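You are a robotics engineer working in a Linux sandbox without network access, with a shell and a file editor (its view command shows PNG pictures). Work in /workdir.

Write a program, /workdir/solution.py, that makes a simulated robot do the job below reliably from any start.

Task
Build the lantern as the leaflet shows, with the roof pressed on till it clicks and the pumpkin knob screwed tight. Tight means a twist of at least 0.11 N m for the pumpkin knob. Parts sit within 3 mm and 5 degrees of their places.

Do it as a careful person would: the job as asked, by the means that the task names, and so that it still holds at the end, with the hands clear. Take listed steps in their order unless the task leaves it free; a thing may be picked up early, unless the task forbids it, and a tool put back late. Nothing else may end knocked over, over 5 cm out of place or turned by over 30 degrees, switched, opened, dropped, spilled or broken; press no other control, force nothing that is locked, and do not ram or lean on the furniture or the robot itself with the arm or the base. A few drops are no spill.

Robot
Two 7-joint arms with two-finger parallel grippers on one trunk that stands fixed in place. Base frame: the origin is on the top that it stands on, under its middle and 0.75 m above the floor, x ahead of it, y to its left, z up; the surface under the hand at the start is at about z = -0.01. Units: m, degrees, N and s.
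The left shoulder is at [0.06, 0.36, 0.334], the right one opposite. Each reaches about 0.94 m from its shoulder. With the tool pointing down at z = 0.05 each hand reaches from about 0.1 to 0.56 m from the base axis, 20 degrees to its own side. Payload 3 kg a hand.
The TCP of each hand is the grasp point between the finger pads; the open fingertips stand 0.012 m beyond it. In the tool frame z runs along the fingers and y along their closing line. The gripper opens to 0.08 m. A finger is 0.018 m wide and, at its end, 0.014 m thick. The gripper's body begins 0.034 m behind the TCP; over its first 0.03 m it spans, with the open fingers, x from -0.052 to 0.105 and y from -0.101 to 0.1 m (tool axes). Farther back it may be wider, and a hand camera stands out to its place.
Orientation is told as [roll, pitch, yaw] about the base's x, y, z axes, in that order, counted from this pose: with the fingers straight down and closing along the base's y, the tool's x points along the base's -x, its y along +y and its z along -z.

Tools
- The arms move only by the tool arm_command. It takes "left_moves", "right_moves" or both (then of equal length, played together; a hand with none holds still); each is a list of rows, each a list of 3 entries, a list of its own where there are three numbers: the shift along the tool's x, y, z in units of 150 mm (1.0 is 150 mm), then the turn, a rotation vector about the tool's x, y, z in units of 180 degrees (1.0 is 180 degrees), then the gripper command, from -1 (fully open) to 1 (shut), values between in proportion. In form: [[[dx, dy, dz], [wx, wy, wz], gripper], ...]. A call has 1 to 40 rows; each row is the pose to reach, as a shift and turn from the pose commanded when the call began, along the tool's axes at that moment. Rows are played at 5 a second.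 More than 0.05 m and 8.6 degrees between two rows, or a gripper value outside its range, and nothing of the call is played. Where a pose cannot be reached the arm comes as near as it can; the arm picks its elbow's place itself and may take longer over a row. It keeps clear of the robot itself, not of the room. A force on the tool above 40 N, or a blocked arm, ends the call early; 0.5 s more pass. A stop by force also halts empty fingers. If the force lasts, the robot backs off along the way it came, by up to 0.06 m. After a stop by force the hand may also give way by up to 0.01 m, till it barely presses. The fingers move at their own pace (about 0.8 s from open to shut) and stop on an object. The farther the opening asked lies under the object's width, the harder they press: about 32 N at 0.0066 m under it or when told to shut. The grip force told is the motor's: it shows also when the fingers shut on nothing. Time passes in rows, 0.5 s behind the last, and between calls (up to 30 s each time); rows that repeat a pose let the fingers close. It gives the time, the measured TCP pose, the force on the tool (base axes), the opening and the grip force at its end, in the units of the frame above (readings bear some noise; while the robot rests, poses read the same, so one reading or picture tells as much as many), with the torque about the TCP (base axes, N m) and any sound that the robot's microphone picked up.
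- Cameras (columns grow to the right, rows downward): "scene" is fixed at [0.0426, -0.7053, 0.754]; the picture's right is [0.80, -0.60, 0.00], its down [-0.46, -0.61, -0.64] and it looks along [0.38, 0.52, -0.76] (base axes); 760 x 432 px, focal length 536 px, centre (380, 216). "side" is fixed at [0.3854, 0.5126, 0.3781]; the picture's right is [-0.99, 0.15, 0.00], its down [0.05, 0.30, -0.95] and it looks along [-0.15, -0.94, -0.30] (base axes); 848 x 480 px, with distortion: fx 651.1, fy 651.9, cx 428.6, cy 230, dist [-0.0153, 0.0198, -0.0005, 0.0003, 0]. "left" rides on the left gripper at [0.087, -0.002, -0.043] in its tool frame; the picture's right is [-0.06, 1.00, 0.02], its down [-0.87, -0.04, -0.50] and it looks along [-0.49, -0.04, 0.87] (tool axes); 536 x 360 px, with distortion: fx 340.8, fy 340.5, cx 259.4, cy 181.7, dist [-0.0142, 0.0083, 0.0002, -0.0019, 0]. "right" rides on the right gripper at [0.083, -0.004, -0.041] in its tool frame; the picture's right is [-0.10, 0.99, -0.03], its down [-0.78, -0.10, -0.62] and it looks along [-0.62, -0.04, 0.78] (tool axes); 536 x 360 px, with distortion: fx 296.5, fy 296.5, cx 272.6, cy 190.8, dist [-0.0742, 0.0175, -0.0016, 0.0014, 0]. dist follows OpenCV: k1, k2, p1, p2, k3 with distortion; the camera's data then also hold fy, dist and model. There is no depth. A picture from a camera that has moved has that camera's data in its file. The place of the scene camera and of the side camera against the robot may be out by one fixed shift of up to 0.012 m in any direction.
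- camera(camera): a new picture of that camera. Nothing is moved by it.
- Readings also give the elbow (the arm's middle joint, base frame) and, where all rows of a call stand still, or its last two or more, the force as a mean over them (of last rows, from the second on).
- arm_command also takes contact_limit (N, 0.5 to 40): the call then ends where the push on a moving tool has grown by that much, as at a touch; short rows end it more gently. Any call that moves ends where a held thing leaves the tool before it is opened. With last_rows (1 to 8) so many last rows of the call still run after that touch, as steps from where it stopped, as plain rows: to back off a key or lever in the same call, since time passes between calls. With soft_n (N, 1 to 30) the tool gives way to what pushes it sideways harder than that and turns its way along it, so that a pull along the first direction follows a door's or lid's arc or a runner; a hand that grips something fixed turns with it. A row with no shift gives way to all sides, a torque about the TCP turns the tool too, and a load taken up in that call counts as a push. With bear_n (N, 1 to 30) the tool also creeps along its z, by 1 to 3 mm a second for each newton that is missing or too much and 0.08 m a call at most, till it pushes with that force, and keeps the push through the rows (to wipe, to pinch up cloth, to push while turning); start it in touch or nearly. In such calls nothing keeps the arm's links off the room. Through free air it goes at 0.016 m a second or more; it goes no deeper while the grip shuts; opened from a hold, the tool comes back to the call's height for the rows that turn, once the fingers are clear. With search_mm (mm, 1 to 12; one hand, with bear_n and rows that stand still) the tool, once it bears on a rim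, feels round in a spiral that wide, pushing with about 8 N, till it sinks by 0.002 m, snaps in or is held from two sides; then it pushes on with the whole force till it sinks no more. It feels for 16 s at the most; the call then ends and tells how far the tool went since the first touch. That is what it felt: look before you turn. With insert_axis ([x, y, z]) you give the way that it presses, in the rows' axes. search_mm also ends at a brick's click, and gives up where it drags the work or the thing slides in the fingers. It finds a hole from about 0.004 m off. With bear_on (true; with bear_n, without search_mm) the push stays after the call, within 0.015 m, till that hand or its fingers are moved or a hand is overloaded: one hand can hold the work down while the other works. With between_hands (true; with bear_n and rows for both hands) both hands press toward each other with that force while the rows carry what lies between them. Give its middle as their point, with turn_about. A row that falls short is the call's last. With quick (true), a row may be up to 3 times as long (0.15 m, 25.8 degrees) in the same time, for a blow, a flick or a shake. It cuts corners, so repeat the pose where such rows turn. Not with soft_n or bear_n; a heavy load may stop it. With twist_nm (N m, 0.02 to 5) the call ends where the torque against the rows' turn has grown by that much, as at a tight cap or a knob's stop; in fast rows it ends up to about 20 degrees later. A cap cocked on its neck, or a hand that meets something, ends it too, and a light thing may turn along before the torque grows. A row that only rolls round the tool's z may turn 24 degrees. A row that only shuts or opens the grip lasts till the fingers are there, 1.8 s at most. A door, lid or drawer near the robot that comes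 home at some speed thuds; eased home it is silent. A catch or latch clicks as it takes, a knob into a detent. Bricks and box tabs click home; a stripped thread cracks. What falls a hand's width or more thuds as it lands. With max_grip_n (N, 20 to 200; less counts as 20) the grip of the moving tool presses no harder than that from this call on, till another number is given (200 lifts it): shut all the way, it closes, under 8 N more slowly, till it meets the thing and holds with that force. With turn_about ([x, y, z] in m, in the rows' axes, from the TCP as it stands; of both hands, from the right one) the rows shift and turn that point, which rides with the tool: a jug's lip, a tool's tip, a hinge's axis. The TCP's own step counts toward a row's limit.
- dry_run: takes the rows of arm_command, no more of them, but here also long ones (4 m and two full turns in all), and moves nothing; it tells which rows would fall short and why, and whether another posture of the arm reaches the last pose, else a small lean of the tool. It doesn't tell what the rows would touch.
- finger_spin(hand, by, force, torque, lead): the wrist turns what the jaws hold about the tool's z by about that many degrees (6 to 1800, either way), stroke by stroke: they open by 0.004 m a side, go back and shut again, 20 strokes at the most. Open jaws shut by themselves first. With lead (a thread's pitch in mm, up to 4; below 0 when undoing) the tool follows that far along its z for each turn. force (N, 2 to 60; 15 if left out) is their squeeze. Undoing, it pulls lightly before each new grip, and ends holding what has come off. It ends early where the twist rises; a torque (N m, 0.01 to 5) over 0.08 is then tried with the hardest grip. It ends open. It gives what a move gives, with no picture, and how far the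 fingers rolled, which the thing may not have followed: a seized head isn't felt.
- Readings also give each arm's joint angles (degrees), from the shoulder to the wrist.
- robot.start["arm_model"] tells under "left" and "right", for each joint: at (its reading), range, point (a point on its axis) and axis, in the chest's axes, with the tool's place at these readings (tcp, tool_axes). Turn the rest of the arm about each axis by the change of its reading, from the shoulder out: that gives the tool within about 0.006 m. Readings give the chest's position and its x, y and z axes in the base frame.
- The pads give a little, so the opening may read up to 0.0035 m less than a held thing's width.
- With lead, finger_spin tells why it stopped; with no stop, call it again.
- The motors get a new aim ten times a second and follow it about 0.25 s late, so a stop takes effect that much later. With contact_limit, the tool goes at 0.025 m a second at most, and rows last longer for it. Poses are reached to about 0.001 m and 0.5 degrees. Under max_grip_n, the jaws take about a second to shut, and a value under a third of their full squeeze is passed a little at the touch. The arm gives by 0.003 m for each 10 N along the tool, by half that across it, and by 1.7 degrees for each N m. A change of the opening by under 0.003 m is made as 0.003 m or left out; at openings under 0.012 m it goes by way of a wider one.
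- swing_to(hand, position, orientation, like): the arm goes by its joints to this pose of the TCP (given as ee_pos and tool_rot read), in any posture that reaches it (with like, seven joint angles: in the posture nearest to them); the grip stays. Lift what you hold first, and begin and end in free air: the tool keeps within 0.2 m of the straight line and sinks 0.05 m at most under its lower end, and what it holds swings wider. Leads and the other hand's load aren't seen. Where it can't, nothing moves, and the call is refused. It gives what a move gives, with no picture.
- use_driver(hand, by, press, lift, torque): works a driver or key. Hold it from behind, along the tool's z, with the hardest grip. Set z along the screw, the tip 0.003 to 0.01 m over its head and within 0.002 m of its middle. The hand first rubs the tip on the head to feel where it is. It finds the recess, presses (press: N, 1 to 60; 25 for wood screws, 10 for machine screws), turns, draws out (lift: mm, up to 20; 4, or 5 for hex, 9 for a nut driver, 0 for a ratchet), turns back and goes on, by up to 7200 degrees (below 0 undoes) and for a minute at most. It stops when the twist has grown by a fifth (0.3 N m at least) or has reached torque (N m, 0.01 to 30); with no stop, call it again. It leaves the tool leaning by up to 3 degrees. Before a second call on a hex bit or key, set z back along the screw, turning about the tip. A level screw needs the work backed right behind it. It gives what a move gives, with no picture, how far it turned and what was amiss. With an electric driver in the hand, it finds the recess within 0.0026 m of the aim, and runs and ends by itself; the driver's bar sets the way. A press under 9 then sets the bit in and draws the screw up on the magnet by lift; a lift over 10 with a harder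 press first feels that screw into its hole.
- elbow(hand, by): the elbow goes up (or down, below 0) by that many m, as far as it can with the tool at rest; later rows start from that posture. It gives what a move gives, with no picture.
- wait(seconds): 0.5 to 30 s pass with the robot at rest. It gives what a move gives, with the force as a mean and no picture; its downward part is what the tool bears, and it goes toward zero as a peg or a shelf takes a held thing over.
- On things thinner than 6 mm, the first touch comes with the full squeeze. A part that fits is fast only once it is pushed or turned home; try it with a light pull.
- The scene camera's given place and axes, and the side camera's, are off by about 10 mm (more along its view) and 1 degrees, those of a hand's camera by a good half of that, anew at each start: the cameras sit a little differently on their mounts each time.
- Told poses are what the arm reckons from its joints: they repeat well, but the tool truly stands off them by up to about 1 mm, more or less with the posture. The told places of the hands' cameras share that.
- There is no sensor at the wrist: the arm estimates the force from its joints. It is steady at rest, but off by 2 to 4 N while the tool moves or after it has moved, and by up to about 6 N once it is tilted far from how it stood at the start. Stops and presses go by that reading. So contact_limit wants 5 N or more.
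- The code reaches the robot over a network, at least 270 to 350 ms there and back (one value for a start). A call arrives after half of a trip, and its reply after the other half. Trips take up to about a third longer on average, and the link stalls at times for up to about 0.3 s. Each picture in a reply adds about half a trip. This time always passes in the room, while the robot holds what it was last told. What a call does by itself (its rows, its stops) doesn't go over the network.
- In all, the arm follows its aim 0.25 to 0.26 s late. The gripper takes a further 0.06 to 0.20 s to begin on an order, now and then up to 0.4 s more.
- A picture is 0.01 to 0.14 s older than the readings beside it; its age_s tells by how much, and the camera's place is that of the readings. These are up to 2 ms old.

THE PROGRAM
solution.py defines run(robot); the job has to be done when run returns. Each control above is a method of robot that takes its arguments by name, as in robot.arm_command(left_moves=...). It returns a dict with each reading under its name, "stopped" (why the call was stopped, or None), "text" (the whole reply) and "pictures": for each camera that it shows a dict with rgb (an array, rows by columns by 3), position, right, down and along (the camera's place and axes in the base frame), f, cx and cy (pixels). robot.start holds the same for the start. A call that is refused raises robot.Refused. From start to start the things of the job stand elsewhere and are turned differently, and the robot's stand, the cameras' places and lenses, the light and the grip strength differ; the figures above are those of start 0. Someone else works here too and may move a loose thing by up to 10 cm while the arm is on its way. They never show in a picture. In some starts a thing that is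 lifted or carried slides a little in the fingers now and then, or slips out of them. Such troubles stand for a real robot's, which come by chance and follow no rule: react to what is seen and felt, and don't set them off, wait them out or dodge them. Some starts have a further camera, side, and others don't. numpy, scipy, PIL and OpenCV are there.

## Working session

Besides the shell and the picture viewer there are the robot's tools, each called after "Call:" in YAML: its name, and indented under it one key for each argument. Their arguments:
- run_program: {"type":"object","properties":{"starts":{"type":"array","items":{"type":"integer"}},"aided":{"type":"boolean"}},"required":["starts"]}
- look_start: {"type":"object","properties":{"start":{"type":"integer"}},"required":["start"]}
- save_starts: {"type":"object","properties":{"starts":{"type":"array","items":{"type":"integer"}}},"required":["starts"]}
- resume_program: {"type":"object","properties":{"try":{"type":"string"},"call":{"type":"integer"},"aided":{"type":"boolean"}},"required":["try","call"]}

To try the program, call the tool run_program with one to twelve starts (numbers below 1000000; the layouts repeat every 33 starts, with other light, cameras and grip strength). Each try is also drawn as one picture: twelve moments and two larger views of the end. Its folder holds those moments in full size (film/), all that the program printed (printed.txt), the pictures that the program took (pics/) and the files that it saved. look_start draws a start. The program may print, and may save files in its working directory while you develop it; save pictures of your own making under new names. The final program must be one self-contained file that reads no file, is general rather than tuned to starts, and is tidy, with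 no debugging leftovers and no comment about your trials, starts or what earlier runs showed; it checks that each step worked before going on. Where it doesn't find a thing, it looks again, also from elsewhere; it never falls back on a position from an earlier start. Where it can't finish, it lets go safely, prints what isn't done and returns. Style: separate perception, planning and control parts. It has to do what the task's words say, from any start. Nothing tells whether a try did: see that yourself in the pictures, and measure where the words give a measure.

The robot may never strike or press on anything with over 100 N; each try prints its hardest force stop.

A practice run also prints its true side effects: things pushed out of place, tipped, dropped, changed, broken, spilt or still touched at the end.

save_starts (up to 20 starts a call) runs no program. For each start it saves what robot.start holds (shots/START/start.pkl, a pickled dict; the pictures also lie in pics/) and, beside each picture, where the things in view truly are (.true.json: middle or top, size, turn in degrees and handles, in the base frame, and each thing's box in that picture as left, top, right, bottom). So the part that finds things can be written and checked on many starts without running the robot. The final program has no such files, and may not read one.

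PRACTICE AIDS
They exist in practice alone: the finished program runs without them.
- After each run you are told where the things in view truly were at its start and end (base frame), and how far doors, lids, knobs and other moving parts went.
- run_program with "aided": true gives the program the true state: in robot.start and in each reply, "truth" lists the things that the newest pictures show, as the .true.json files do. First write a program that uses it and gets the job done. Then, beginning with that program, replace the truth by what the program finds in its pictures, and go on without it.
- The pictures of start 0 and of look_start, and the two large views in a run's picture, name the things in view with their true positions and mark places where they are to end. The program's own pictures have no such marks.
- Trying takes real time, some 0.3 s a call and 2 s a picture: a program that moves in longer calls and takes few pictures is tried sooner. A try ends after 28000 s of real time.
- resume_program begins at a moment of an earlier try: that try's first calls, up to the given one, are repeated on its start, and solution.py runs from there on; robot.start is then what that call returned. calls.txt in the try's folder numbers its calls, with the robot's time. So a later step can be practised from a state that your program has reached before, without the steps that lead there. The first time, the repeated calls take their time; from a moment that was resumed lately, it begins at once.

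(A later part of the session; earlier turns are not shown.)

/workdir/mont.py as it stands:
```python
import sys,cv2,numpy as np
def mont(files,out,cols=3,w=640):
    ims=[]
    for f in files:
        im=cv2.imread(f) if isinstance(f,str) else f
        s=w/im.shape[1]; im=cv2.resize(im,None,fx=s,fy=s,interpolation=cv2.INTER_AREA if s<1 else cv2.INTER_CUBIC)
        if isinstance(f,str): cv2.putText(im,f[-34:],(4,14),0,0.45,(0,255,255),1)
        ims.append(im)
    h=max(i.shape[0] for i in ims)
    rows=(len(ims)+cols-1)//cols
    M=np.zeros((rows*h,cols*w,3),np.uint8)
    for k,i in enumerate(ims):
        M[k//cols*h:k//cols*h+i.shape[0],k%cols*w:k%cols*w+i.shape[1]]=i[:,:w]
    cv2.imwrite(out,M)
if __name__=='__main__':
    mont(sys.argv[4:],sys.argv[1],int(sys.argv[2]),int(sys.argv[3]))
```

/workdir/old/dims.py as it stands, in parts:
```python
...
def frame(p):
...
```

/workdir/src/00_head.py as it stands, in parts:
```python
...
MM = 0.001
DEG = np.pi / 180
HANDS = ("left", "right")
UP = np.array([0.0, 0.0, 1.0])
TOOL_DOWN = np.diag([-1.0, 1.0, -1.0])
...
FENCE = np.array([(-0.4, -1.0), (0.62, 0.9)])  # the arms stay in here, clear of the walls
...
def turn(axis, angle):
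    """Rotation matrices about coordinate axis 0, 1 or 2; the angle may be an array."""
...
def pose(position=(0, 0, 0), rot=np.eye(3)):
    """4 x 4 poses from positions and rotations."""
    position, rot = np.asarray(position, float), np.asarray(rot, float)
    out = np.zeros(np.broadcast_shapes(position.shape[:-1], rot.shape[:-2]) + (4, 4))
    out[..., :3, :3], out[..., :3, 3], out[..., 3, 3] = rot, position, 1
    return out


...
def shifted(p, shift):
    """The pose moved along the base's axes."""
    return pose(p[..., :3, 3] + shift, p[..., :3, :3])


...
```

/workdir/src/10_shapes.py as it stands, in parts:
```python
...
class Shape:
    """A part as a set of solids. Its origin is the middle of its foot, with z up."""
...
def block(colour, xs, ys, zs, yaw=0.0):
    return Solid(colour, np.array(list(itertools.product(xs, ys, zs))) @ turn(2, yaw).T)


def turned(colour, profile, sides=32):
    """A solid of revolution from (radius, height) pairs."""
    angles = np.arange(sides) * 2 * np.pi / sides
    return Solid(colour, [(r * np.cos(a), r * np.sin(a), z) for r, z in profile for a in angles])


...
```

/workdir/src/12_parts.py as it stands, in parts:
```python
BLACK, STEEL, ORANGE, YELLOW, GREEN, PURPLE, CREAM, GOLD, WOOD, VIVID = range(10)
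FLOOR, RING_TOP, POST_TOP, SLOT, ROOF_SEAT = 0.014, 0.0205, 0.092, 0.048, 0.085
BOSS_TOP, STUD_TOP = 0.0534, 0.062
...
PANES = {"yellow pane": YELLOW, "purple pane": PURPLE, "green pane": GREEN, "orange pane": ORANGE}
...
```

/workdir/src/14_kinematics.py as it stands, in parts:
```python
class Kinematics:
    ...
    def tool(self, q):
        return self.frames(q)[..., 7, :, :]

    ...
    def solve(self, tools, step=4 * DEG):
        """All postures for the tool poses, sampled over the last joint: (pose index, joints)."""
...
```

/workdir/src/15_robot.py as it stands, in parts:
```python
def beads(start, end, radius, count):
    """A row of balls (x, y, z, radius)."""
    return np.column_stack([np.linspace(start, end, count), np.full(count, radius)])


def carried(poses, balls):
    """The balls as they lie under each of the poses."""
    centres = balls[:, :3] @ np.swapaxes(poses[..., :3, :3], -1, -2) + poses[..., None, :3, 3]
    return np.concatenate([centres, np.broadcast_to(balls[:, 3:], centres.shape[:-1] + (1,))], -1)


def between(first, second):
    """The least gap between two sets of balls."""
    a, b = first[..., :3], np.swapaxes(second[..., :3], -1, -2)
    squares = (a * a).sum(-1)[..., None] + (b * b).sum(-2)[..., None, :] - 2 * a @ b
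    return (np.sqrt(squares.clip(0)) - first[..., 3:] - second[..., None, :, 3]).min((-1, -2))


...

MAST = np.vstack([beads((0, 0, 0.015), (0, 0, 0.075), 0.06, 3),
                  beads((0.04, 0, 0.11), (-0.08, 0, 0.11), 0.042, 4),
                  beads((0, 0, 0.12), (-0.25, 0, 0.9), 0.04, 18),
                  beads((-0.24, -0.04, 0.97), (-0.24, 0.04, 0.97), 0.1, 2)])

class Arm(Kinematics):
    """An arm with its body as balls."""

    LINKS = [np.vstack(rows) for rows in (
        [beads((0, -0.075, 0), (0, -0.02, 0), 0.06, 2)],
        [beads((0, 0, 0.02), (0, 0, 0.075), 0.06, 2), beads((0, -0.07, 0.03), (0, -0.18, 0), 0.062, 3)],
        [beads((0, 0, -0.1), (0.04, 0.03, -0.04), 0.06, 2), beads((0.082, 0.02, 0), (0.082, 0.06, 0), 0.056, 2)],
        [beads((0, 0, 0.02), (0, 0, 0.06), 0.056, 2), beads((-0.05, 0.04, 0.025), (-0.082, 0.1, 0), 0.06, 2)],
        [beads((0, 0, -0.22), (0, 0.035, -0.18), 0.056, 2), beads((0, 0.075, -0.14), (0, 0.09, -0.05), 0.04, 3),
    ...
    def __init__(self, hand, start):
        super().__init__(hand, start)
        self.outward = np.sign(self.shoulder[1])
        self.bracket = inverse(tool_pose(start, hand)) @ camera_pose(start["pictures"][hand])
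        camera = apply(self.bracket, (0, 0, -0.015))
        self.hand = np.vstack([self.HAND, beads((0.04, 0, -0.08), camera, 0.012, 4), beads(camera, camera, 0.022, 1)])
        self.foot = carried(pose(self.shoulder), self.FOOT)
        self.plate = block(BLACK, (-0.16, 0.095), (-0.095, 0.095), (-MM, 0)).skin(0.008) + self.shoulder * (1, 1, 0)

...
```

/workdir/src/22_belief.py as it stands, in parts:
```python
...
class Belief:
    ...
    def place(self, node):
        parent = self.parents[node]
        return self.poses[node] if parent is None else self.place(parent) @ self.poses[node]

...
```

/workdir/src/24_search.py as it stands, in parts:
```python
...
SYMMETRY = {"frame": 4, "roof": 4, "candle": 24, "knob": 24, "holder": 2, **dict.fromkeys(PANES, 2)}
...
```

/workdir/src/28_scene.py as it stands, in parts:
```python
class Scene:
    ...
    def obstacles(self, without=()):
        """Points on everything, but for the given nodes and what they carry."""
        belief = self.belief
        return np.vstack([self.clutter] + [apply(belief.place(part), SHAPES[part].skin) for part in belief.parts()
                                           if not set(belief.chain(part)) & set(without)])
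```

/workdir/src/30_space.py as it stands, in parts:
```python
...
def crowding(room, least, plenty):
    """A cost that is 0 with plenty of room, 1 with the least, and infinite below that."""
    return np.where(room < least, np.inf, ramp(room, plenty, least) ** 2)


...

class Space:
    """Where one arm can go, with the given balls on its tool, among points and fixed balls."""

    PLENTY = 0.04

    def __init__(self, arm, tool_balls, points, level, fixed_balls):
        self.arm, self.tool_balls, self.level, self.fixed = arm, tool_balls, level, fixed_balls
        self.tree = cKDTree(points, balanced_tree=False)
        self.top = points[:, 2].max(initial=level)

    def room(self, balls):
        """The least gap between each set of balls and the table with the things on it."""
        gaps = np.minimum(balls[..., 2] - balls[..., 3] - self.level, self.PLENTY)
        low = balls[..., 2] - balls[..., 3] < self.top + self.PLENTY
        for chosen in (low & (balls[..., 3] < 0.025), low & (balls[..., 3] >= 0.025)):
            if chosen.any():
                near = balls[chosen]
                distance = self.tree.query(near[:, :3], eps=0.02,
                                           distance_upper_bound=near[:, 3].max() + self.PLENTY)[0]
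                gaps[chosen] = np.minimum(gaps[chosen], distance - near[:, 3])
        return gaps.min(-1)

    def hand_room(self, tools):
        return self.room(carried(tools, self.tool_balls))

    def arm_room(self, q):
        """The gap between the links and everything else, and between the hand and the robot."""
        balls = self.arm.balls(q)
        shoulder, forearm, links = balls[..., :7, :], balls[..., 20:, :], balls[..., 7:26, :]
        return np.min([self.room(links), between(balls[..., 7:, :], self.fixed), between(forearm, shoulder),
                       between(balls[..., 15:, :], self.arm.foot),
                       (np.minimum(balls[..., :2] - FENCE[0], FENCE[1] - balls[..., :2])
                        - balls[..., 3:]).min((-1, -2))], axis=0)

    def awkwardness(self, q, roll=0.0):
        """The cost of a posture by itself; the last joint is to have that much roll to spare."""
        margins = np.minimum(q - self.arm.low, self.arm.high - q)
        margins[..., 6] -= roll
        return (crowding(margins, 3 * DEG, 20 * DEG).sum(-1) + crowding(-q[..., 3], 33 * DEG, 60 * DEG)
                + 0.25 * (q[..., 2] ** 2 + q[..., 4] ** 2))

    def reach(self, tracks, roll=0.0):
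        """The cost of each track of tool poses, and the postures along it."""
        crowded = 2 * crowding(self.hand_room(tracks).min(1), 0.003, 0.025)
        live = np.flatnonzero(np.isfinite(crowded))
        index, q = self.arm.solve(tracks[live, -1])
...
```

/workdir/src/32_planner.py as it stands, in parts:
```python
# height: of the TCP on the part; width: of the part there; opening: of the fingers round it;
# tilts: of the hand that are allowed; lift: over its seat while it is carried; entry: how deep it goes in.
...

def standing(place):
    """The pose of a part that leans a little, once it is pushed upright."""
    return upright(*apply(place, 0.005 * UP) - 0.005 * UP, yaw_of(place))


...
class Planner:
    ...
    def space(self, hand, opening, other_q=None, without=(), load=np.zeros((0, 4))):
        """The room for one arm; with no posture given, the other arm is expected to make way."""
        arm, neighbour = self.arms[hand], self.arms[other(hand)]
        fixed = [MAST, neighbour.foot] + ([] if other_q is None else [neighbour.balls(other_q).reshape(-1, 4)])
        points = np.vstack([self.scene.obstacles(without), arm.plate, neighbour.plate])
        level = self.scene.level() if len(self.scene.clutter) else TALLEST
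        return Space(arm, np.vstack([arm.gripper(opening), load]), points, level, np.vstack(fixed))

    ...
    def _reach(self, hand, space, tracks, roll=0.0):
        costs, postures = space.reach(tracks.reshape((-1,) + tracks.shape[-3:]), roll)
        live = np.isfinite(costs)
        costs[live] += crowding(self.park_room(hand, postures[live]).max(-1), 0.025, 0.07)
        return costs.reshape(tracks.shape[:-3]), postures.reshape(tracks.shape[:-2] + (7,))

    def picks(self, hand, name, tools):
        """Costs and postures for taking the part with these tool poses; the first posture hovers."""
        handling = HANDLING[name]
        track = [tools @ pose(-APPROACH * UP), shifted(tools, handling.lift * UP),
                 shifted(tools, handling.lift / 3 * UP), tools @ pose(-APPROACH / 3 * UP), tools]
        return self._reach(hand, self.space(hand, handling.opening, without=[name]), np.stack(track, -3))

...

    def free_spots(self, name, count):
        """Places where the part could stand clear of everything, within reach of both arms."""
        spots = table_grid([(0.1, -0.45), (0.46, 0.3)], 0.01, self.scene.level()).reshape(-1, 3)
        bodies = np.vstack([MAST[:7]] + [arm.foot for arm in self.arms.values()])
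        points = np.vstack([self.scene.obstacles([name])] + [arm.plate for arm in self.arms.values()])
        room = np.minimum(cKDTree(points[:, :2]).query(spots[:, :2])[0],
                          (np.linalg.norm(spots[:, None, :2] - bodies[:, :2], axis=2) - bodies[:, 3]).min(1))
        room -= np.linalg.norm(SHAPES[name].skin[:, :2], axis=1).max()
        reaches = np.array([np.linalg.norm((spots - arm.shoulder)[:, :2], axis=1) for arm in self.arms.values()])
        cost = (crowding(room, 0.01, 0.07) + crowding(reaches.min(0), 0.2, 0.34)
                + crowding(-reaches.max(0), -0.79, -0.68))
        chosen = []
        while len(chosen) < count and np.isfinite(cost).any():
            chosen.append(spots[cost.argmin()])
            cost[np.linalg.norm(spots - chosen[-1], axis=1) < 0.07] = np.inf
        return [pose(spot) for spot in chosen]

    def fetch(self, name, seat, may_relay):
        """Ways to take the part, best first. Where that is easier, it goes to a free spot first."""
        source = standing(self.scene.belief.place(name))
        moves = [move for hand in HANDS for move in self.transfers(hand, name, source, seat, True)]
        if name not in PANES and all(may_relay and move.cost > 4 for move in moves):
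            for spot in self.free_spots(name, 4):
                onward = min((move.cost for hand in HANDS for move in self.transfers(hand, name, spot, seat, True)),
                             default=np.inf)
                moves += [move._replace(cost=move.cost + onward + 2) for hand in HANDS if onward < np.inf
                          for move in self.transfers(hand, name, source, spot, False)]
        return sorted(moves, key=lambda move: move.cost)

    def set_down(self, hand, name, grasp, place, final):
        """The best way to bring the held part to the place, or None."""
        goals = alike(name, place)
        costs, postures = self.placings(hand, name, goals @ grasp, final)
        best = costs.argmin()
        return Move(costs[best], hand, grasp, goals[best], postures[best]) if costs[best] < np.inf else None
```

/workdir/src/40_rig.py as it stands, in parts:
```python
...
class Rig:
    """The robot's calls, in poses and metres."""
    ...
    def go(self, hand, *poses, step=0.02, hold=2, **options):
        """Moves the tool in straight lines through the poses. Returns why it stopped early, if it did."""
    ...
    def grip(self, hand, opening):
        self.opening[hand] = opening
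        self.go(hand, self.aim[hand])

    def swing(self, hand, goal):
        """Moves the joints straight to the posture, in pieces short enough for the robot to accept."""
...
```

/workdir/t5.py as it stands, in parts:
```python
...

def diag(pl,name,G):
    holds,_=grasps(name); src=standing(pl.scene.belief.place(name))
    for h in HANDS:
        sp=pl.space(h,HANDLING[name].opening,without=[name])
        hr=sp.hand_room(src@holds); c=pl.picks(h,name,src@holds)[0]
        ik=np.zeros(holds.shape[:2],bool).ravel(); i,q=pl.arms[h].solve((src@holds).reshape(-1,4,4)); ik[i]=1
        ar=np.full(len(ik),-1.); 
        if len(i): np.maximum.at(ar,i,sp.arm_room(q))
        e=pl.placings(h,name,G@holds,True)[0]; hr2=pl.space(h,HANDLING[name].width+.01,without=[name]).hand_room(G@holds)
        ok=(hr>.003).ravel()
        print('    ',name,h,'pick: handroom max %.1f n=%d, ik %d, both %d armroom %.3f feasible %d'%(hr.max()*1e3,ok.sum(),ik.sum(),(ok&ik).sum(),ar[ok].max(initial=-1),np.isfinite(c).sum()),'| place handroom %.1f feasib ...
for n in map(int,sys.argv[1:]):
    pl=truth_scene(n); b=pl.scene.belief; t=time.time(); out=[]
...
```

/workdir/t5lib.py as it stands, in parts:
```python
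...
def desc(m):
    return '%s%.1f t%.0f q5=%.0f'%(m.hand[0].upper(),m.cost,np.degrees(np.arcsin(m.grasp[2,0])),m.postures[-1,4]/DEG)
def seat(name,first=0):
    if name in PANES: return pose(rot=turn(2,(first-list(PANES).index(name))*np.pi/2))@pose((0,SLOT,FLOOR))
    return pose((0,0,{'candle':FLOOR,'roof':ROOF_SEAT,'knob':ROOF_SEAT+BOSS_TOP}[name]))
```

```bash
cd /workdir && python3 - <<'E'
import re
def sub(f,a,b):
    s=open(f).read(); assert s.count(a)==1,(f,a,s.count(a)); open(f,'w').write(s.replace(a,b))
open('ed.py','w').write('''def sub(f,a,b):
    import glob; f=glob.glob('/workdir/src/'+f+'*')[0] if '/' not in f and '.' not in f else f
    s=open(f).read(); assert s.count(a)==1,(f,a,s.count(a)); open(f,'w').write(s.replace(a,b))
def span(f,a,z,b):
    import glob; f=glob.glob('/workdir/src/'+f+'*')[0] if '/' not in f and '.' not in f else f
    s=open(f).read(); assert s.count(a)==1,(f,a,s.count(a)); i=s.index(a); j=s.index(z,i+1) if z else len(s); open(f,'w').write(s[:i]+b+s[j:])
''')
from ed import *
span('15','MAST = np','class Arm','''POLE = np.vstack([beads((0, 0, 0.12), (-0.25, 0, 0.9), 0.033, 22),
                  beads((-0.24, -0.04, 0.97), (-0.24, 0.04, 0.97), 0.1, 2)])
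POLE_FOOT = Shape(turned(BLACK, [(0.06, 0), (0.047, 0.08)]), block(BLACK, (-0.11, 0.068), (-0.04, 0.04), (0.1, 0.124)))
TRUNK = np.vstack([POLE, beads((0, 0, 0.015), (0, 0, 0.075), 0.06, 3),
                   beads((0.04, 0, 0.11), (-0.08, 0, 0.11), 0.042, 4)])


''')
sub('15','''        self.plate = block''','''        self.keep_out = carried(pose(self.shoulder), beads((0, 0, -0.31), (0, 0, -0.21), 0.09, 4))
        self.plate = block''')
span('30','class Space','    def awkwardness','''class Space:
    """Where one arm can go with the given balls on its tool, among points on the things and balls of the robot."""

    PLENTY = 0.04

    def __init__(self, arm, tool_balls, points, level, fixed_balls):
        self.arm, self.tool_balls, self.level, self.fixed = arm, tool_balls, level, fixed_balls
        self.tree = cKDTree(points, balanced_tree=False)
        self.top = points[:, 2].max(initial=level)

    def gaps(self, balls):
        """The gap between each ball and the table with the things on it."""
        gaps = np.minimum(balls[..., 2] - balls[..., 3] - self.level, self.PLENTY)
        low = balls[..., 2] - balls[..., 3] < self.top + self.PLENTY
        for chosen in (low & (balls[..., 3] < 0.025), low & (balls[..., 3] >= 0.025)):
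            if chosen.any():
                near = balls[chosen]
                distance = self.tree.query(near[:, :3], eps=0.02,
                                           distance_upper_bound=near[:, 3].max() + self.PLENTY)[0]
                gaps[chosen] = np.minimum(gaps[chosen], distance - near[:, 3])
        return gaps

    def hand_room(self, tools):
        """The gap round the hand. The small balls are the fingertips, which need less of it."""
        balls = carried(tools, self.tool_balls)
        return np.minimum((self.gaps(balls) * np.where(balls[..., 3] < 0.01, 3, 1)).min(-1),
                          between(balls, np.vstack([self.fixed, self.arm.keep_out])))

    def arm_room(self, q):
        """The gap between the links and everything else, the arm's own hand included."""
        balls = self.arm.balls(q)
        shoulder, links, forearm = balls[..., :7, :], balls[..., 7:26, :], balls[..., 15:26, :]
        return np.min([self.gaps(links).min(-1), between(links, self.fixed), between(forearm, self.arm.foot),
                       between(balls[..., 20:, :], shoulder),
                       (np.minimum(balls[..., :2] - FENCE[0], FENCE[1] - balls[..., :2])
                        - balls[..., 3:]).min((-1, -2))], axis=0)

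''')
sub('30','crowding(margins, 3 * DEG, 20 * DEG)','crowding(margins, 1.5 * DEG, 20 * DEG)')
span('32','# height: of','def standing','''# height: of the grip on the part; width: of the part there; opening: of the fingers round it;
# lift: of the part over its seat while it is carried; entry: how deep it goes into the seat.
Handling = namedtuple("Handling", "height width opening lift entry")
HANDLING = {"candle": Handling(0.046, 0.038, 0.054, 0.095, RING_TOP - FLOOR),
            "roof": Handling(0.047, 0.035, 0.052, 0.04, POST_TOP - ROOF_SEAT),
            "knob": Handling(0.013, 0.03, 0.046, 0.04, STUD_TOP - BOSS_TOP),
            **dict.fromkeys(PANES, Handling(0.065, 0.003, 0.02, 0.1, POST_TOP - FLOOR))}
APPROACH = 0.085

Move = namedtuple("Move", "cost hand grasp place postures")


def grasp_styles(name):
    """Ways to hold the part, plainest first: (cost, tilt, sideways tilt, shift along it, shift toward the tips)."""
    if name in PANES:
        choices = (0, 10, 20, 30, 45), (0,), (0, 15, 28), (0,)
    elif name == "knob":
        choices = (0, 12, 24, 36, 48), (0, 15), (0,), (3.5, 8)
    elif name == "candle":
        choices = (0, 15, 30, 45, 60), (0,), (0,), (0, 6)
    else:
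        choices = (0, 10, 20), (0,), (0,), (0, 2.5)
    tilts, rolls, shifts = (np.unique(np.outer(values, (-1, 1))) for values in choices[:3])
    return sorted((0.3 * (tilt != 0) + (tilt / 40) ** 2 + abs(roll) / 20 + abs(shift) / 30 + (out - choices[3][0]) / 8,
                   tilt * DEG, roll * DEG, shift * MM, out * MM)
                  for tilt, roll, shift, out in itertools.product(tilts, rolls, shifts, choices[3]))


def grasps(name, tilt, roll, shift, out):
    """The tool poses of one style all round the part, in the part's frame."""
    turns = np.linspace(0, 2 * np.pi, 2 if name in PANES else 24, endpoint=False)
    return (pose(rot=turn(2, turns)) @ pose((shift, 0, HANDLING[name].height), turn(0, roll) @ turn(1, tilt))
            @ pose(out * UP, TOOL_DOWN))


''')
sub('32','''        fixed = [MAST, neighbour.foot] + ([] if other_q is None else [neighbour.balls(other_q).reshape(-1, 4)])
        points = np.vstack([self.scene.obstacles(without), arm.plate, neighbour.plate])''','''        fixed = [POLE, neighbour.foot, neighbour.keep_out]
        if other_q is not None:
            fixed.append(neighbour.balls(other_q).reshape(-1, 4) + (0, 0, 0, 0.01))
        points = np.vstack([self.scene.obstacles(without), POLE_FOOT.skin, arm.plate, neighbour.plate])''')
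span('32','    def picks','    def free_spots','''    def picks(self, hand, space, name, tools):
        """Costs and postures for taking the part with these tool poses; the first posture hovers."""
        track = [tools @ pose(-APPROACH * UP), tools @ pose(-APPROACH / 3 * UP), shifted(tools, 0.015 * UP), tools]
        return self._reach(hand, space, np.stack(track, -3))

    def placings(self, hand, space, name, tools, final):
        """Costs and postures for lowering the part with these tool poses; the first posture hovers."""
        track = [shifted(tools, share * HANDLING[name].lift * UP) for share in (1, 0.4, 0)]
        screwed = final and name == "knob"
        costs, postures = self._reach(hand, space, np.stack(track, -3), screwed * 70 * DEG)
        if final and name in ("roof", "knob"):
            costs = costs + np.where(tools[..., 2, 2] < -np.cos(7 * DEG), 0, np.inf if screwed else 3)
        return costs, postures

    def transfers(self, name, source, goal, final, limit=np.inf):
        """Ways to take the part so that the same hand can set it down at the goal."""
        moves = []
        for hand in HANDS:
            space = self.space(hand, HANDLING[name].opening, without=[name])
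            for cost, *style in grasp_styles(name):
                if cost > min([limit] + [move.cost for move in moves]):
                    break
                holds = grasps(name, *style)
                costs, postures = self.picks(hand, space, name, source @ holds)
                if np.isfinite(costs).any():
                    ends = self.placings(hand, space, name, goal @ holds, final)[0]
                    costs += cost + np.tile(ends.reshape(SYMMETRY[name], -1).min(0), SYMMETRY[name])
                    moves += [Move(costs[k], hand, holds[k], goal, postures[k]) for k in np.flatnonzero(costs < np.inf)]
        return moves

''')
sub('32','MAST[:7]','TRUNK[-7:]')
span('32','        moves = [move for hand in HANDS for move in self.transfers(hand','    def set_down','''        moves = self.transfers(name, source, seat, True)
        if name not in PANES and all(may_relay and move.cost > 4 for move in moves):
            for spot in self.free_spots(name, 4):
                onward = min((move.cost for move in self.transfers(name, spot, seat, True, 0)), default=np.inf)
                if onward < np.inf:
                    moves += [move._replace(cost=move.cost + onward + 2)
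                              for move in self.transfers(name, source, spot, False)]
                if any(move.place is spot for move in moves):
                    break
        return sorted(moves, key=lambda move: move.cost)

''')
sub('40','[MAST]','[TRUNK]')
sub('t5lib.py',"'%s%.1f t%.0f q5=%.0f'%(m.hand[0].upper(),m.cost,np.degrees(np.arcsin(m.grasp[2,0])),m.postures[-1,4]/DEG)","'%s%.1f'%(m.hand[0].upper(),m.cost)+''.join(' %s%.0f'%(k,v) for k,v,e in(('t',np.arcsin(m.grasp[2,0])/DEG,1),('r',np.arcsin(m.grasp[2,1])/DEG,1),('s',m.grasp[0,3]/MM,9),('q',m.postures[-1,4]/DEG,30)) if abs(v)>e)")
span('t5.py','def diag','for n in map','''def diag(pl,name,G):
    holds=np.array([grasps(name,*s[1:]) for s in grasp_styles(name)]); src=standing(pl.scene.belief.place(name))
    for h in HANDS:
        sp=pl.space(h,HANDLING[name].opening,without=[name])
        hr=sp.hand_room(src@holds); c=pl.picks(h,sp,name,src@holds)[0]
        ik=np.zeros(holds.shape[:2],bool).ravel(); i,q=pl.arms[h].solve((src@holds).reshape(-1,4,4)); ik[i]=1
        ar=np.full(len(ik),-1.); 
        if len(i): np.maximum.at(ar,i,sp.arm_room(q))
        e=pl.placings(h,sp,name,G@holds,True)[0]; hr2=sp.hand_room(G@holds)
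        ok=(hr>.003).ravel()
        print('    ',name,h,'pick: handroom max %.1f n=%d, ik %d, both %d armroom %.3f feasible %d'%(hr.max()*1e3,ok.sum(),ik.sum(),(ok&ik).sum(),ar[ok].max(initial=-1),np.isfinite(c).sum()),'| place handroom %.1f feasible %d'%(hr2.max()*1e3,np.isfinite(e).sum()))
''')
E
cat > p5 <<'E'
#!/bin/bash
echo $@ | tr ' ' '\n' | xargs -P2 -I{} sh -c 'python3 t5.py {} > /tmp/p5_{}.txt 2>&1'; for n in $@; do cat /tmp/p5_$n.txt; done
E
chmod +x p5; ./p5 $(seq 0 32)
```

```text
0 15s L7.1 t-30 q40>>L0.6 | L2.5 | L1.8 | L0.7 | L0.6 | L3.9 t20 | R5.1 t36>>L1.0
     knob left pick: handroom max -0.1 n=0, ik 0, both 0 armroom -1.000 feasible 0 | place handroom 29.2 feasible 0
     knob right pick: handroom max 2.6 n=0, ik 1284, both 0 armroom -1.000 feasible 0 | place handroom 29.2 feasible 38
1 34s R0.8 | R3.2 t10 q-43 | R2.9 | R2.5 t10 q-36 | R3.1 t-30 q46 | R3.7 t-20 | NONE
2 4s L0.0 | L1.7 | L2.4 | L0.6 | L0.6 | L0.0 | L0.6
     green pane left pick: handroom max 20.3 n=18, ik 52, both 0 armroom -1.000 feasible 0 | place handroom 15.8 feasible 56
     green pane right pick: handroom max 20.3 n=18, ik 90, both 18 armroom 0.040 feasible 0 | place handroom 15.8 feasible 52
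3 6s L1.2 | L1.9 | L2.8 s15 | NONE | L1.0 t-10 | L0.0 | L0.6
     knob left pick: handroom max 0.4 n=0, ik 460, both 0 armroom -1.000 feasible 0 | place handroom 29.2 feasible 30
     knob right pick: handroom max 0.4 n=0, ik 1116, both 0 armroom -1.000 feasible 0 | place handroom 29.2 feasible 0
4 30s L0.8 | L2.3 | L1.7 | L1.1 q-51 | L0.6 | R2.6 t20>>L0.0 | NONE
5 4s L0.0 | L1.7 | L2.4 | L0.7 | L0.6 | L0.5 | L0.6
     knob left pick: handroom max 0.4 n=0, ik 348, both 0 armroom -1.000 feasible 0 | place handroom 29.2 feasible 30
     knob right pick: handroom max 0.4 n=0, ik 1132, both 0 armroom -1.000 feasible 0 | place handroom 29.2 feasible 34
6 25s R6.7 t-15 q134 | R3.0 t10 | R4.3 t10 q31 | R2.7 t10 s-15 | R3.1 t10 q69 | L0.0 | NONE
7 12s L1.3 | L1.7 | L2.4 | L0.7 | L0.6 | L3.6 t20 | R9.2 t-12 q-125>>L1.1
8 6s L0.1 | L2.1 | L2.4 | L0.6 | L0.6 | L3.4 t-10 | L0.7
9 8s L0.1 | L2.4 | R1.7 | L1.4 | L0.6 | L0.1 | R1.5
10 11s R11.7 t60>>L0.5 | L1.7 | L2.5 | L1.0 s-15 | L0.6 | L0.3 | L4.1 t-12>>L0.6
11 9s L0.0 | R1.7 | R0.7 | L2.3 | L1.1 s15 | L0.0 | L4.4 t-12>>L0.6
12 11s L0.0 | L4.2 t-30 s-15 | L3.4 t-20 | L4.3 t-10 s-28 | R3.1 t-30 q54 | L0.0 | L4.1 t-12>>L0.6
13 10s L0.5 | L2.5 | L1.5 | R2.4 t-20 | R1.1 s15 | L0.0 | L5.9 t-24>>L0.6
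     orange pane left pick: handroom max 40.0 n=90, ik 90, both 90 armroom 0.040 feasible 90 | place handroom -9.3 feasible 0
     orange pane right pick: handroom max 40.0 n=88, ik 90, both 88 armroom 0.040 feasible 87 | place handroom -9.3 feasible 0
14 7s L0.4 | L2.7 s-15 | L1.9 | L1.4 | NONE | L0.3 | L0.9
15 12s R4.4 t45 q44>>L0.0 | L1.7 | L2.5 | L1.3 | L0.6 | R3.3 t-20>>L0.0 | L4.5 t-12>>L0.6
     orange pane left pick: handroom max 24.4 n=8, ik 90, both 8 armroom 0.040 feasible 2 | place handroom 15.8 feasible 49
     orange pane right pick: handroom max 24.4 n=8, ik 90, both 8 armroom 0.040 feasible 4 | place handroom 15.8 feasible 21
     knob left pick: handroom max -8.6 n=0, ik 355, both 0 armroom -1.000 feasible 0 | place handroom 29.2 feasible 34
     knob right pick: handroom max -9.1 n=0, ik 1154, both 0 armroom -1.000 feasible 0 | place handroom 29.2 feasible 0
16 27s L4.1 t-30>>L0.4 | L2.4 | L0.7 | L3.1 t-20 s15 | NONE | L3.5 t-10 | NONE
17 10s R3.6 t15 q86 | R4.4 t-30 | R3.6 t-30 | R3.6 t20 s-15 | R2.3 t-30 | R1.4 | R2.0
18 5s L0.0 | R3.4 t-20 | L1.7 | L1.1 | L1.8 s15 | L0.4 | L0.6
     knob left pick: handroom max 3.1 n=1, ik 246, both 0 armroom -1.000 feasible 0 | place handroom 29.2 feasible 34
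     knob right pick: handroom max 3.1 n=1, ik 1226, both 1 armroom 0.026 feasible 0 | place handroom 29.2 feasible 0
19 25s L0.0 | L2.9 t-20 | L2.0 s-15 | L1.2 s-15 | L1.4 t-20 | L0.0 | NONE
     orange pane left pick: handroom max 25.5 n=10, ik 90, both 10 armroom 0.040 feasible 4 | place handroom 15.8 feasible 52
     orange pane right pick: handroom max 25.5 n=10, ik 82, both 6 armroom 0.040 feasible 2 | place handroom 15.8 feasible 36
     knob left pick: handroom max 0.4 n=0, ik 398, both 0 armroom -1.000 feasible 0 | place handroom 29.2 feasible 32
     knob right pick: handroom max 0.4 n=0, ik 1107, both 0 armroom -1.000 feasible 0 | place handroom 29.2 feasible 0
20 29s L0.5 | L2.4 | L1.7 | L0.6 | NONE | R3.2 t20>>L0.0 | NONE
21 4s L0.0 | R2.2 | R0.6 | R1.8 | R0.6 | L0.0 | L0.7
22 9s L0.5 | L2.3 | L1.6 | L0.6 | L0.6 | L0.2 | L5.0 t-12>>L0.8
     knob left pick: handroom max 25.0 n=309, ik 0, both 0 armroom -1.000 feasible 0 | place handroom 29.2 feasible 0
     knob right pick: handroom max 25.0 n=309, ik 1272, both 306 armroom 0.040 feasible 143 | place handroom 29.2 feasible 6
23 20s R5.7 t-30 q53 | L2.9 t10 | L1.9 q35 | L1.8 t-10 q34 | R2.2 t10 | R4.0 t-20 | NONE
     yellow pane left pick: handroom max 2.2 n=0, ik 64, both 0 armroom -1.000 feasible 0 | place handroom 15.8 feasible 60
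     yellow pane right pick: handroom max 2.2 n=0, ik 90, both 0 armroom -1.000 feasible 0 | place handroom 15.8 feasible 59
24 11s L2.8 t-15 | NONE | L1.7 | L1.0 | L0.6 | L0.6 | R6.4 t36>>L0.9
     knob left pick: handroom max 3.5 n=1, ik 1268, both 1 armroom 0.040 feasible 0 | place handroom 29.2 feasible 34
     knob right pick: handroom max 3.5 n=1, ik 1138, both 1 armroom 0.040 feasible 0 | place handroom 29.2 feasible 34
25 27s L0.8 | R3.3 t-20 | R3.4 t-30 | L1.6 s15 | R1.4 t10 | L0.0 | NONE
26 6s L0.0 | L4.2 t10 s15 | L2.4 t10 | L3.3 t10 s15 | L1.4 t-20 | L0.1 | L0.6
27 9s L0.1 | L2.4 | L1.7 | L0.6 | L0.9 | L0.3 | L4.8 t-12>>L0.7
28 10s L1.6 t-15 | L1.8 | L2.4 | L0.6 | L0.6 | R1.9 q-38 | L6.6 t-24>>L0.6
     purple pane left pick: handroom max 21.0 n=60, ik 90, both 60 armroom 0.040 feasible 60 | place handroom 2.0 feasible 0
     purple pane right pick: handroom max 21.0 n=60, ik 90, both 60 armroom 0.040 feasible 60 | place handroom 2.0 feasible 0
29 11s L1.3 t-15 | L2.5 | NONE | L1.7 | L0.6 | L0.0 | L5.0 t-12>>L0.7
30 8s L5.4 t-30>>L0.0 | L2.3 t10 | R2.4 | R1.6 t10 s-15 | L1.0 s-15 | L0.0 | R1.7
31 9s L0.0 | L3.2 t-10 s-15 | L1.6 | L0.7 | R7.7 t10 s-28 q79 | L0.3 | L5.3 t-12>>L1.0
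32 7s L1.0 | L1.7 | L2.3 | L0.6 | L0.6 | R2.2 q-36 | L2.5
```

```bash
cd /workdir && grep -v '^ *$' runs/010_start2/printed.txt | tail -42 | cut -c1-260
```

```text
move cmd -90.0 yaw -90.0 Fz -0.3 Tz -0.04 0.0459 0.0 knob -34.0 frame -30.0  
move cmd -340.0 yaw 20.1 Fz -0.7 Tz 0.01 0.0459 0.0 knob -34.0 frame -30.0  
grip cmd -340.0 yaw 20.1 Fz -0.7 Tz -0.01 0.0297 28.2 knob -34.0 frame -30.0  
turn cmd -70.0 yaw -70.2 Fz 0.6 Tz -0.09 0.0297 28.7 knob -124.0 frame -30.0  
turn cmd -74.0 yaw -73.7 Fz -0.8 Tz -0.11 0.0297 28.3 knob -128.0 frame -30.0  
turn cmd -78.0 yaw -77.8 Fz -0.3 Tz -0.1 0.0297 27.8 knob -132.0 frame -30.0  
turn cmd -82.0 yaw -81.8 Fz -0.1 Tz -0.05 0.0297 27.9 knob -136.0 frame -30.0  
turn cmd -86.0 yaw -85.9 Fz 0.1 Tz -0.03 0.0297 27.7 knob -140.0 frame -30.0  
turn cmd -90.0 yaw -89.8 Fz 0.7 Tz -0.02 0.0297 28.2 knob -144.0 frame -30.0  
turn cmd -94.0 yaw -93.9 Fz -0.5 Tz -0.11 0.0297 28.6 knob -148.0 frame -30.0  
turn cmd -98.0 yaw -97.8 Fz -0.2 Tz -0.16 0.0297 28.4 knob -152.0 frame -30.0  
turn cmd -102.0 yaw -101.8 Fz 0.0 Tz -0.12 0.0297 27.9 knob -156.0 frame -30.0  
turn cmd -106.0 yaw -105.8 Fz 0.3 Tz -0.08 0.0297 28.9 knob -160.0 frame -30.0  
turn cmd -110.0 yaw -109.7 Fz 0.9 Tz 0.02 0.0297 27.8 knob -164.0 frame -30.0  
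turn cmd -114.0 yaw -113.8 Fz 0.3 Tz -0.01 0.0297 28.1 knob -168.0 frame -30.0  
turn cmd -118.0 yaw -117.9 Fz 0.6 Tz 0.0 0.0297 27.9 knob -172.0 frame -30.0  
turn cmd -122.0 yaw -121.6 Fz -0.7 Tz 0.01 0.0297 28.4 knob -176.0 frame -30.0  
turn cmd -126.0 yaw -125.7 Fz -0.4 Tz 0.1 0.0297 28.4 knob -180.0 frame -30.0  
turn cmd -130.0 yaw -129.6 Fz 0.0 Tz 0.18 0.0297 28.3 knob 176.0 frame -30.0  
turn cmd -134.0 yaw -133.2 Fz 0.3 Tz 0.28 0.0297 28.1 knob 173.0 frame -30.0  
turn cmd -138.0 yaw -137.2 Fz 1.7 Tz 0.45 0.0297 28.5 knob 173.0 frame -30.0  
turn cmd -142.0 yaw -141.3 Fz 1.6 Tz 0.19 0.0297 27.9 knob 173.0 frame -30.0  
turn cmd -146.0 yaw -145.6 Fz 0.8 Tz 0.08 0.0297 28.6 knob 173.0 frame -30.0  
turn cmd -150.0 yaw -149.6 Fz 1.8 Tz -0.09 0.0297 28.5 knob 173.0 frame -30.0  
turn cmd -154.0 yaw -153.3 Fz 0.0 Tz 0.12 0.0297 28.3 knob 173.0 frame -30.0  
turn cmd -158.0 yaw -156.9 Fz 1.2 Tz 0.37 0.0297 28.3 knob 173.0 frame -30.0  
grip cmd -158.0 yaw -158.0 Fz 0.4 Tz -0.16 0.0447 0.1 knob 173.0 frame -30.0  
grip cmd -158.0 yaw -158.0 Fz 0.6 Tz -0.16 0.0297 35.8 knob 173.0 frame -30.0  
move cmd -158.0 yaw -158.0 Fz 13.0 Tz -0.13 0.0297 35.7 knob 173.0 frame -30.0  
turn cmd -162.0 yaw -160.9 Fz 11.6 Tz 0.47 0.0297 35.7 knob 173.0 frame -30.0  
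turn cmd -166.0 yaw -165.0 Fz 9.4 Tz 0.49 0.0297 36.3 knob 173.0 frame -30.0  
turn cmd -170.0 yaw -169.1 Fz 9.9 Tz 0.45 0.0297 36.2 knob 173.0 frame -30.0  
turn cmd -174.0 yaw -173.1 Fz 10.8 Tz 0.36 0.0297 36.5 knob 173.0 frame -30.0  
turn cmd -178.0 yaw -176.8 Fz 10.4 Tz 0.55 0.0297 35.7 knob 173.0 frame -30.0  
turn cmd -182.0 yaw 179.5 Fz 9.6 Tz 0.6 0.0297 35.9 knob 173.0 frame -30.0  
turn cmd -186.0 yaw 175.4 Fz 10.1 Tz 0.56 0.0297 36.2 knob 173.0 frame -30.0  
turn cmd -190.0 yaw 170.7 Fz 10.2 Tz 0.5 0.0297 35.9 knob 173.0 frame -30.0  
turn cmd -194.0 yaw 166.7 Fz 11.4 Tz 0.45 0.0297 35.5 knob 173.0 frame -30.0  
turn cmd -198.0 yaw 162.9 Fz 10.0 Tz 0.5 0.0297 36.0 knob 173.0 frame -30.0  
turn cmd -202.0 yaw 159.5 Fz 9.8 Tz 0.73 0.0297 36.3 knob 173.0 frame -30.0  
turn cmd -206.0 yaw 155.1 Fz 10.0 Tz 0.51 0.0297 35.5 knob 173.0 frame -30.0  
grip cmd -206.0 yaw 155.1 Fz 0.2 Tz 0.0 0.0447 0.0 knob 173.0 frame -30.0  
```

```bash
cd /workdir && cat > exp/s2.py <<'E'
def run(robot):
    rig=Rig(robot); rng=np.random.default_rng(0); h='left'
    for k in HANDS:
        T=rig.tool(k); rig.go(k,shifted(T,UP*max(0.0,0.42-T[2,3])),step=.03,hold=0)
    rig.swing('right',np.array([-75,-25,0,-115,0,95,0])*DEG)
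    rig.opening[h]=0.0
    rig.go(h,pose((.35,-.2,.42),TOOL_DOWN))
    T=pose((.293,-.24,.0175),turn(2,-5*DEG)@TOOL_DOWN)
    T=pose((.293-.05*np.cos(5*DEG)+.05*np.sin(5*DEG),-.24+.05*np.cos(5*DEG)+.05*np.sin(5*DEG),.07),turn(2,-5*DEG)@TOOL_DOWN)
    rig.opening[h]=.04; rig.go(h,shifted(T,.15*UP),T); rig.grip(h,0)
    for k in range(1,8):
        if rig.go(h,shifted(T,(.01*k,0,0)),step=.003,contact_limit=20): break
    rig.grip(h,.04); rig.go(h,shifted(rig.aim[h],.15*UP))
    T=pose((.273,-.05,.055),turn(2,-55*DEG)@TOOL_DOWN)
    rig.opening[h]=.02; rig.go(h,shifted(T,.15*UP),T); rig.grip(h,0)
    for k in range(1,8):
        if rig.go(h,T@pose((0,-.01*k,0)),step=.003,contact_limit=20): break
    rig.grip(h,.02); rig.go(h,shifted(rig.aim[h],.15*UP)); rig.opening[h]=.046
    for t in(0,-24,-32,-40,48,58):
        T=pose((.2,-.22,.0),turn(2,-90*DEG)@turn(1,t*DEG)@TOOL_DOWN) if t<=0 else pose((.2,-.22,.0),turn(2,90*DEG)@turn(1,t*DEG)@TOOL_DOWN)
        if t==48: rig.go(h,pose((.2,-.22,.25),TOOL_DOWN))
        rig.go(h,shifted(T,.2*UP)); rig.go(h,shifted(T,.05*UP)); rig.go(h,shifted(T,-.01*UP),step=.002,contact_limit=6); print('TILT',t); rig.go(h,shifted(T,.2*UP))
E
./mk exp/s2.py exp/dev.py
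```

```text
(no output)
```

Call:
run_program:
  starts: [0]
  aided: true

```text
start 0: the program ran to its end; ended at 121 s after 47 calls; force stops 0; side effects: none; picture: runs/017_start0/film.png
truly, at the start (base frame, m): lantern frame middle [0.293, -0.24, 0.036], turned -95.0 degrees; battery candle middle [0.054, -0.24, 0.026], turned -137.0 degrees; orange pane middle [0.349, 0.002, 0.035], turned 125.0 degrees; green pane middle [0.273, -0.05, 0.035], turned -55.0 degrees; purple pane middle [0.236, -0.076, 0.035], turned -55.0 degrees; yellow pane middle [0.315, -0.021, 0.035], turned 125.0 degrees; lantern roof middle [0.233, -0.436, 0.021], turned -85.0 degrees; pumpkin knob middle [0.328, -0.361, 0.005], turned -142.0 degrees; lantern leaflet middle [0.586, -0.286, 0.123], turned -97.0 degrees; thumb knob middle [0.406, 0.062, 0.01], turned 81.0 degrees; pane holder middle [0.294, -0.036, -0.001], turned -55.0 degrees; green spider leg middle [0.375, 0.139, 0.023], turned -95.0 degrees; sweet dish middle [0.481, 0.188, 0.005], turned 85.0 degrees; green spider leg middle [0.333, 0.142, 0.023], turned -95.0 degrees
truly, at the end (base frame, m): lantern frame middle [0.351, -0.236, 0.036], turned -97.0 degrees; battery candle middle [0.054, -0.24, 0.026], turned -137.0 degrees; orange pane middle [0.288, -0.04, 0.034], turned 125.0 degrees; green pane middle [0.216, -0.09, 0.035], turned -55.0 degrees; purple pane middle [0.183, -0.114, 0.035], turned -55.0 degrees; yellow pane middle [0.258, -0.061, 0.034], turned 125.0 degrees; lantern roof middle [0.233, -0.436, 0.021], turned -85.0 degrees; pumpkin knob middle [0.328, -0.361, 0.005], turned -142.0 degrees; pane holder middle [0.235, -0.077, -0.001], turned -55.0 degrees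; skeleton arm middle [0.173, -0.581, 0.086], turned -95.0 degrees; skeleton leg middle [0.098, -0.554, 0.035], turned -95.0 degrees; skeleton arm middle [0.217, -0.584, 0.086], turned -95.0 degrees; thumb knob middle [0.406, 0.062, 0.01], turned 81.0 degrees; lantern leaflet middle [0.586, -0.286, 0.123], turned -97.0 degrees; limb holder middle [0.172, -0.585, 0.025], turned -95.0 degrees; green spider leg middle [0.249, 0.149, 0.023], turned -95.0 degrees
```

```bash
cd /workdir && d=$(ls -dt runs/* | head -1); echo $d; grep -v '^ *$' $d/printed.txt | sed 's/arm_command left//; s/q \[[^]]*\]//' | cut -c1-200 > /tmp/o; sed -n 7,26p /tmp/o; grep -B1 TILT /tmp/o
```

```text
runs/017_start0
  #7  19.8 [0.2476, -0.1862, 0.0708] [-0.1, -0.1, -5.4]   F [0.0, -4.0, -2.4] -0.13 g 0.0141 32.5 
  #8  21.8 [0.2534, -0.1852, 0.0704] [0.0, 0.0, -5.7]   F [-8.1, 2.2, 2.6] -0.42 g 0.0141 32.3 
  #9  23.9 [0.2644, -0.1844, 0.0697] [0.0, -0.1, -5.7]   F [-5.6, 1.3, -1.6] -0.15 g 0.0141 32.0 
  #10  25.9 [0.2745, -0.1846, 0.0696] [0.0, 0.0, -5.6]   F [-7.1, 4.0, -1.1] -0.39 g 0.0141 31.9 
  #11  27.9 [0.2842, -0.1842, 0.0692] [0.0, 0.0, -5.7]   F [-6.5, 1.9, -1.3] -0.41 g 0.0141 32.4 
  #12  30.0 [0.2946, -0.1838, 0.0688] [0.0, 0.0, -5.7]   F [-7.2, 3.5, 0.3] -0.57 g 0.0141 31.7 
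  #13  32.0 [0.3034, -0.1837, 0.0685] [0.0, 0.2, -5.7]   F [-8.3, 3.7, 0.0] -0.32 g 0.0141 32.5 
  #14  34.1 [0.3137, -0.1838, 0.0684] [0.1, 0.1, -5.6]   F [-10.0, 4.1, 0.2] -0.48 g 0.0141 32.3 
  #15  36.3 [0.3138, -0.1839, 0.0684] [0.0, 0.1, -5.8]   F [-2.1, 1.1, 0.4] -0.1 g 0.0399 0.0 
  #16  39.2 [0.3173, -0.1845, 0.2195] [0.1, 0.1, -5.0]   F [1.2, -0.3, -2.1] -0.02 g 0.0399 0.0 
  #17  43.6 [0.2734, -0.0485, 0.0539] [-0.1, -0.2, -55.0]   F [0.0, 0.8, 1.6] 0.22 g 0.0199 0.0 
  #18  45.3 [0.2734, -0.0485, 0.054] [-0.1, -0.2, -55.0]   F [-0.2, 0.9, 1.7] 0.22 g 0.0029 31.5 
  #19  47.4 [0.2653, -0.0544, 0.0539] [-0.2, -0.2, -55.0]   F [0.0, 2.1, -0.5] 0.03 g 0.0029 31.8 
  #20  49.4 [0.257, -0.0602, 0.0542] [-0.1, -0.2, -55.0]   F [1.7, 0.0, -0.8] 0.0 g 0.0029 31.6 
  #21  51.5 [0.2486, -0.066, 0.0543] [-0.1, -0.2, -55.0]   F [2.1, 2.7, -1.2] 0.08 g 0.0029 32.1 
  #22  53.5 [0.241, -0.0718, 0.0541] [-0.2, -0.2, -55.0]   F [0.5, 1.8, -2.0] 0.12 g 0.0029 31.8 
  #23  55.5 [0.2321, -0.0775, 0.054] [-0.1, -0.2, -54.9]   F [1.9, -0.4, -1.4] 0.08 g 0.0029 31.9 
  #24  57.6 [0.2242, -0.0834, 0.0542] [-0.1, -0.2, -55.0]   F [2.4, 2.0, -2.4] 0.1 g 0.0029 31.9 
  #25  59.6 [0.216, -0.0889, 0.0543] [-0.1, -0.2, -55.0]   F [1.4, 0.2, -0.9] -0.08 g 0.0029 31.8 
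  #26  61.3 [0.216, -0.0888, 0.0543] [-0.1, -0.2, -55.0]   F [1.2, 0.3, -0.8] -0.08 g 0.0199 0.0 
  #30  75.7 [0.2007, -0.2192, 0.0026] [0.0, 0.0, -90.0]   F [-0.4, 0.9, -1.3] 0.17 g 0.046 0.1 {'stopped': "stopped in row 26 (left hand): the force on the tool changed by as much as was asked; the co
TILT 0
--
  #34  89.9 [0.199, -0.2194, 0.0053] [0.1, -24.0, -90.2]   F [-0.5, 1.2, -1.9] 0.13 g 0.046 0.1 {'stopped': "stopped in row 26 (left hand): the force on the tool changed by as much as was asked; the c
TILT -24
--
  #38  102.3 [0.2001, -0.2204, 0.0161] [0.0, -31.5, -89.7]   F [0.5, 2.1, -0.6] 0.1 g 0.046 0.1 {'stopped': "stopped in row 20 (left hand): the force on the tool changed by as much as was asked; the c
TILT -32
--
  #42  112.9 [0.2002, -0.2181, 0.0324] [-0.1, -40.2, -90.0]   F [-1.2, 2.2, -1.6] 0.16 g 0.046 0.1 {'stopped': "stopped in row 11 (left hand): the force on the tool changed by as much as was asked; th
TILT -40
--
  File "solution.py", line 1290, in run
    rig.go(h,shifted(T,.2*UP)); rig.go(h,shifted(T,.05*UP)); rig.go(h,shifted(T,-.01*UP),step=.002,contact_limit=6); print('TILT',t); rig.go(h,shifted(T,.2*UP))
```

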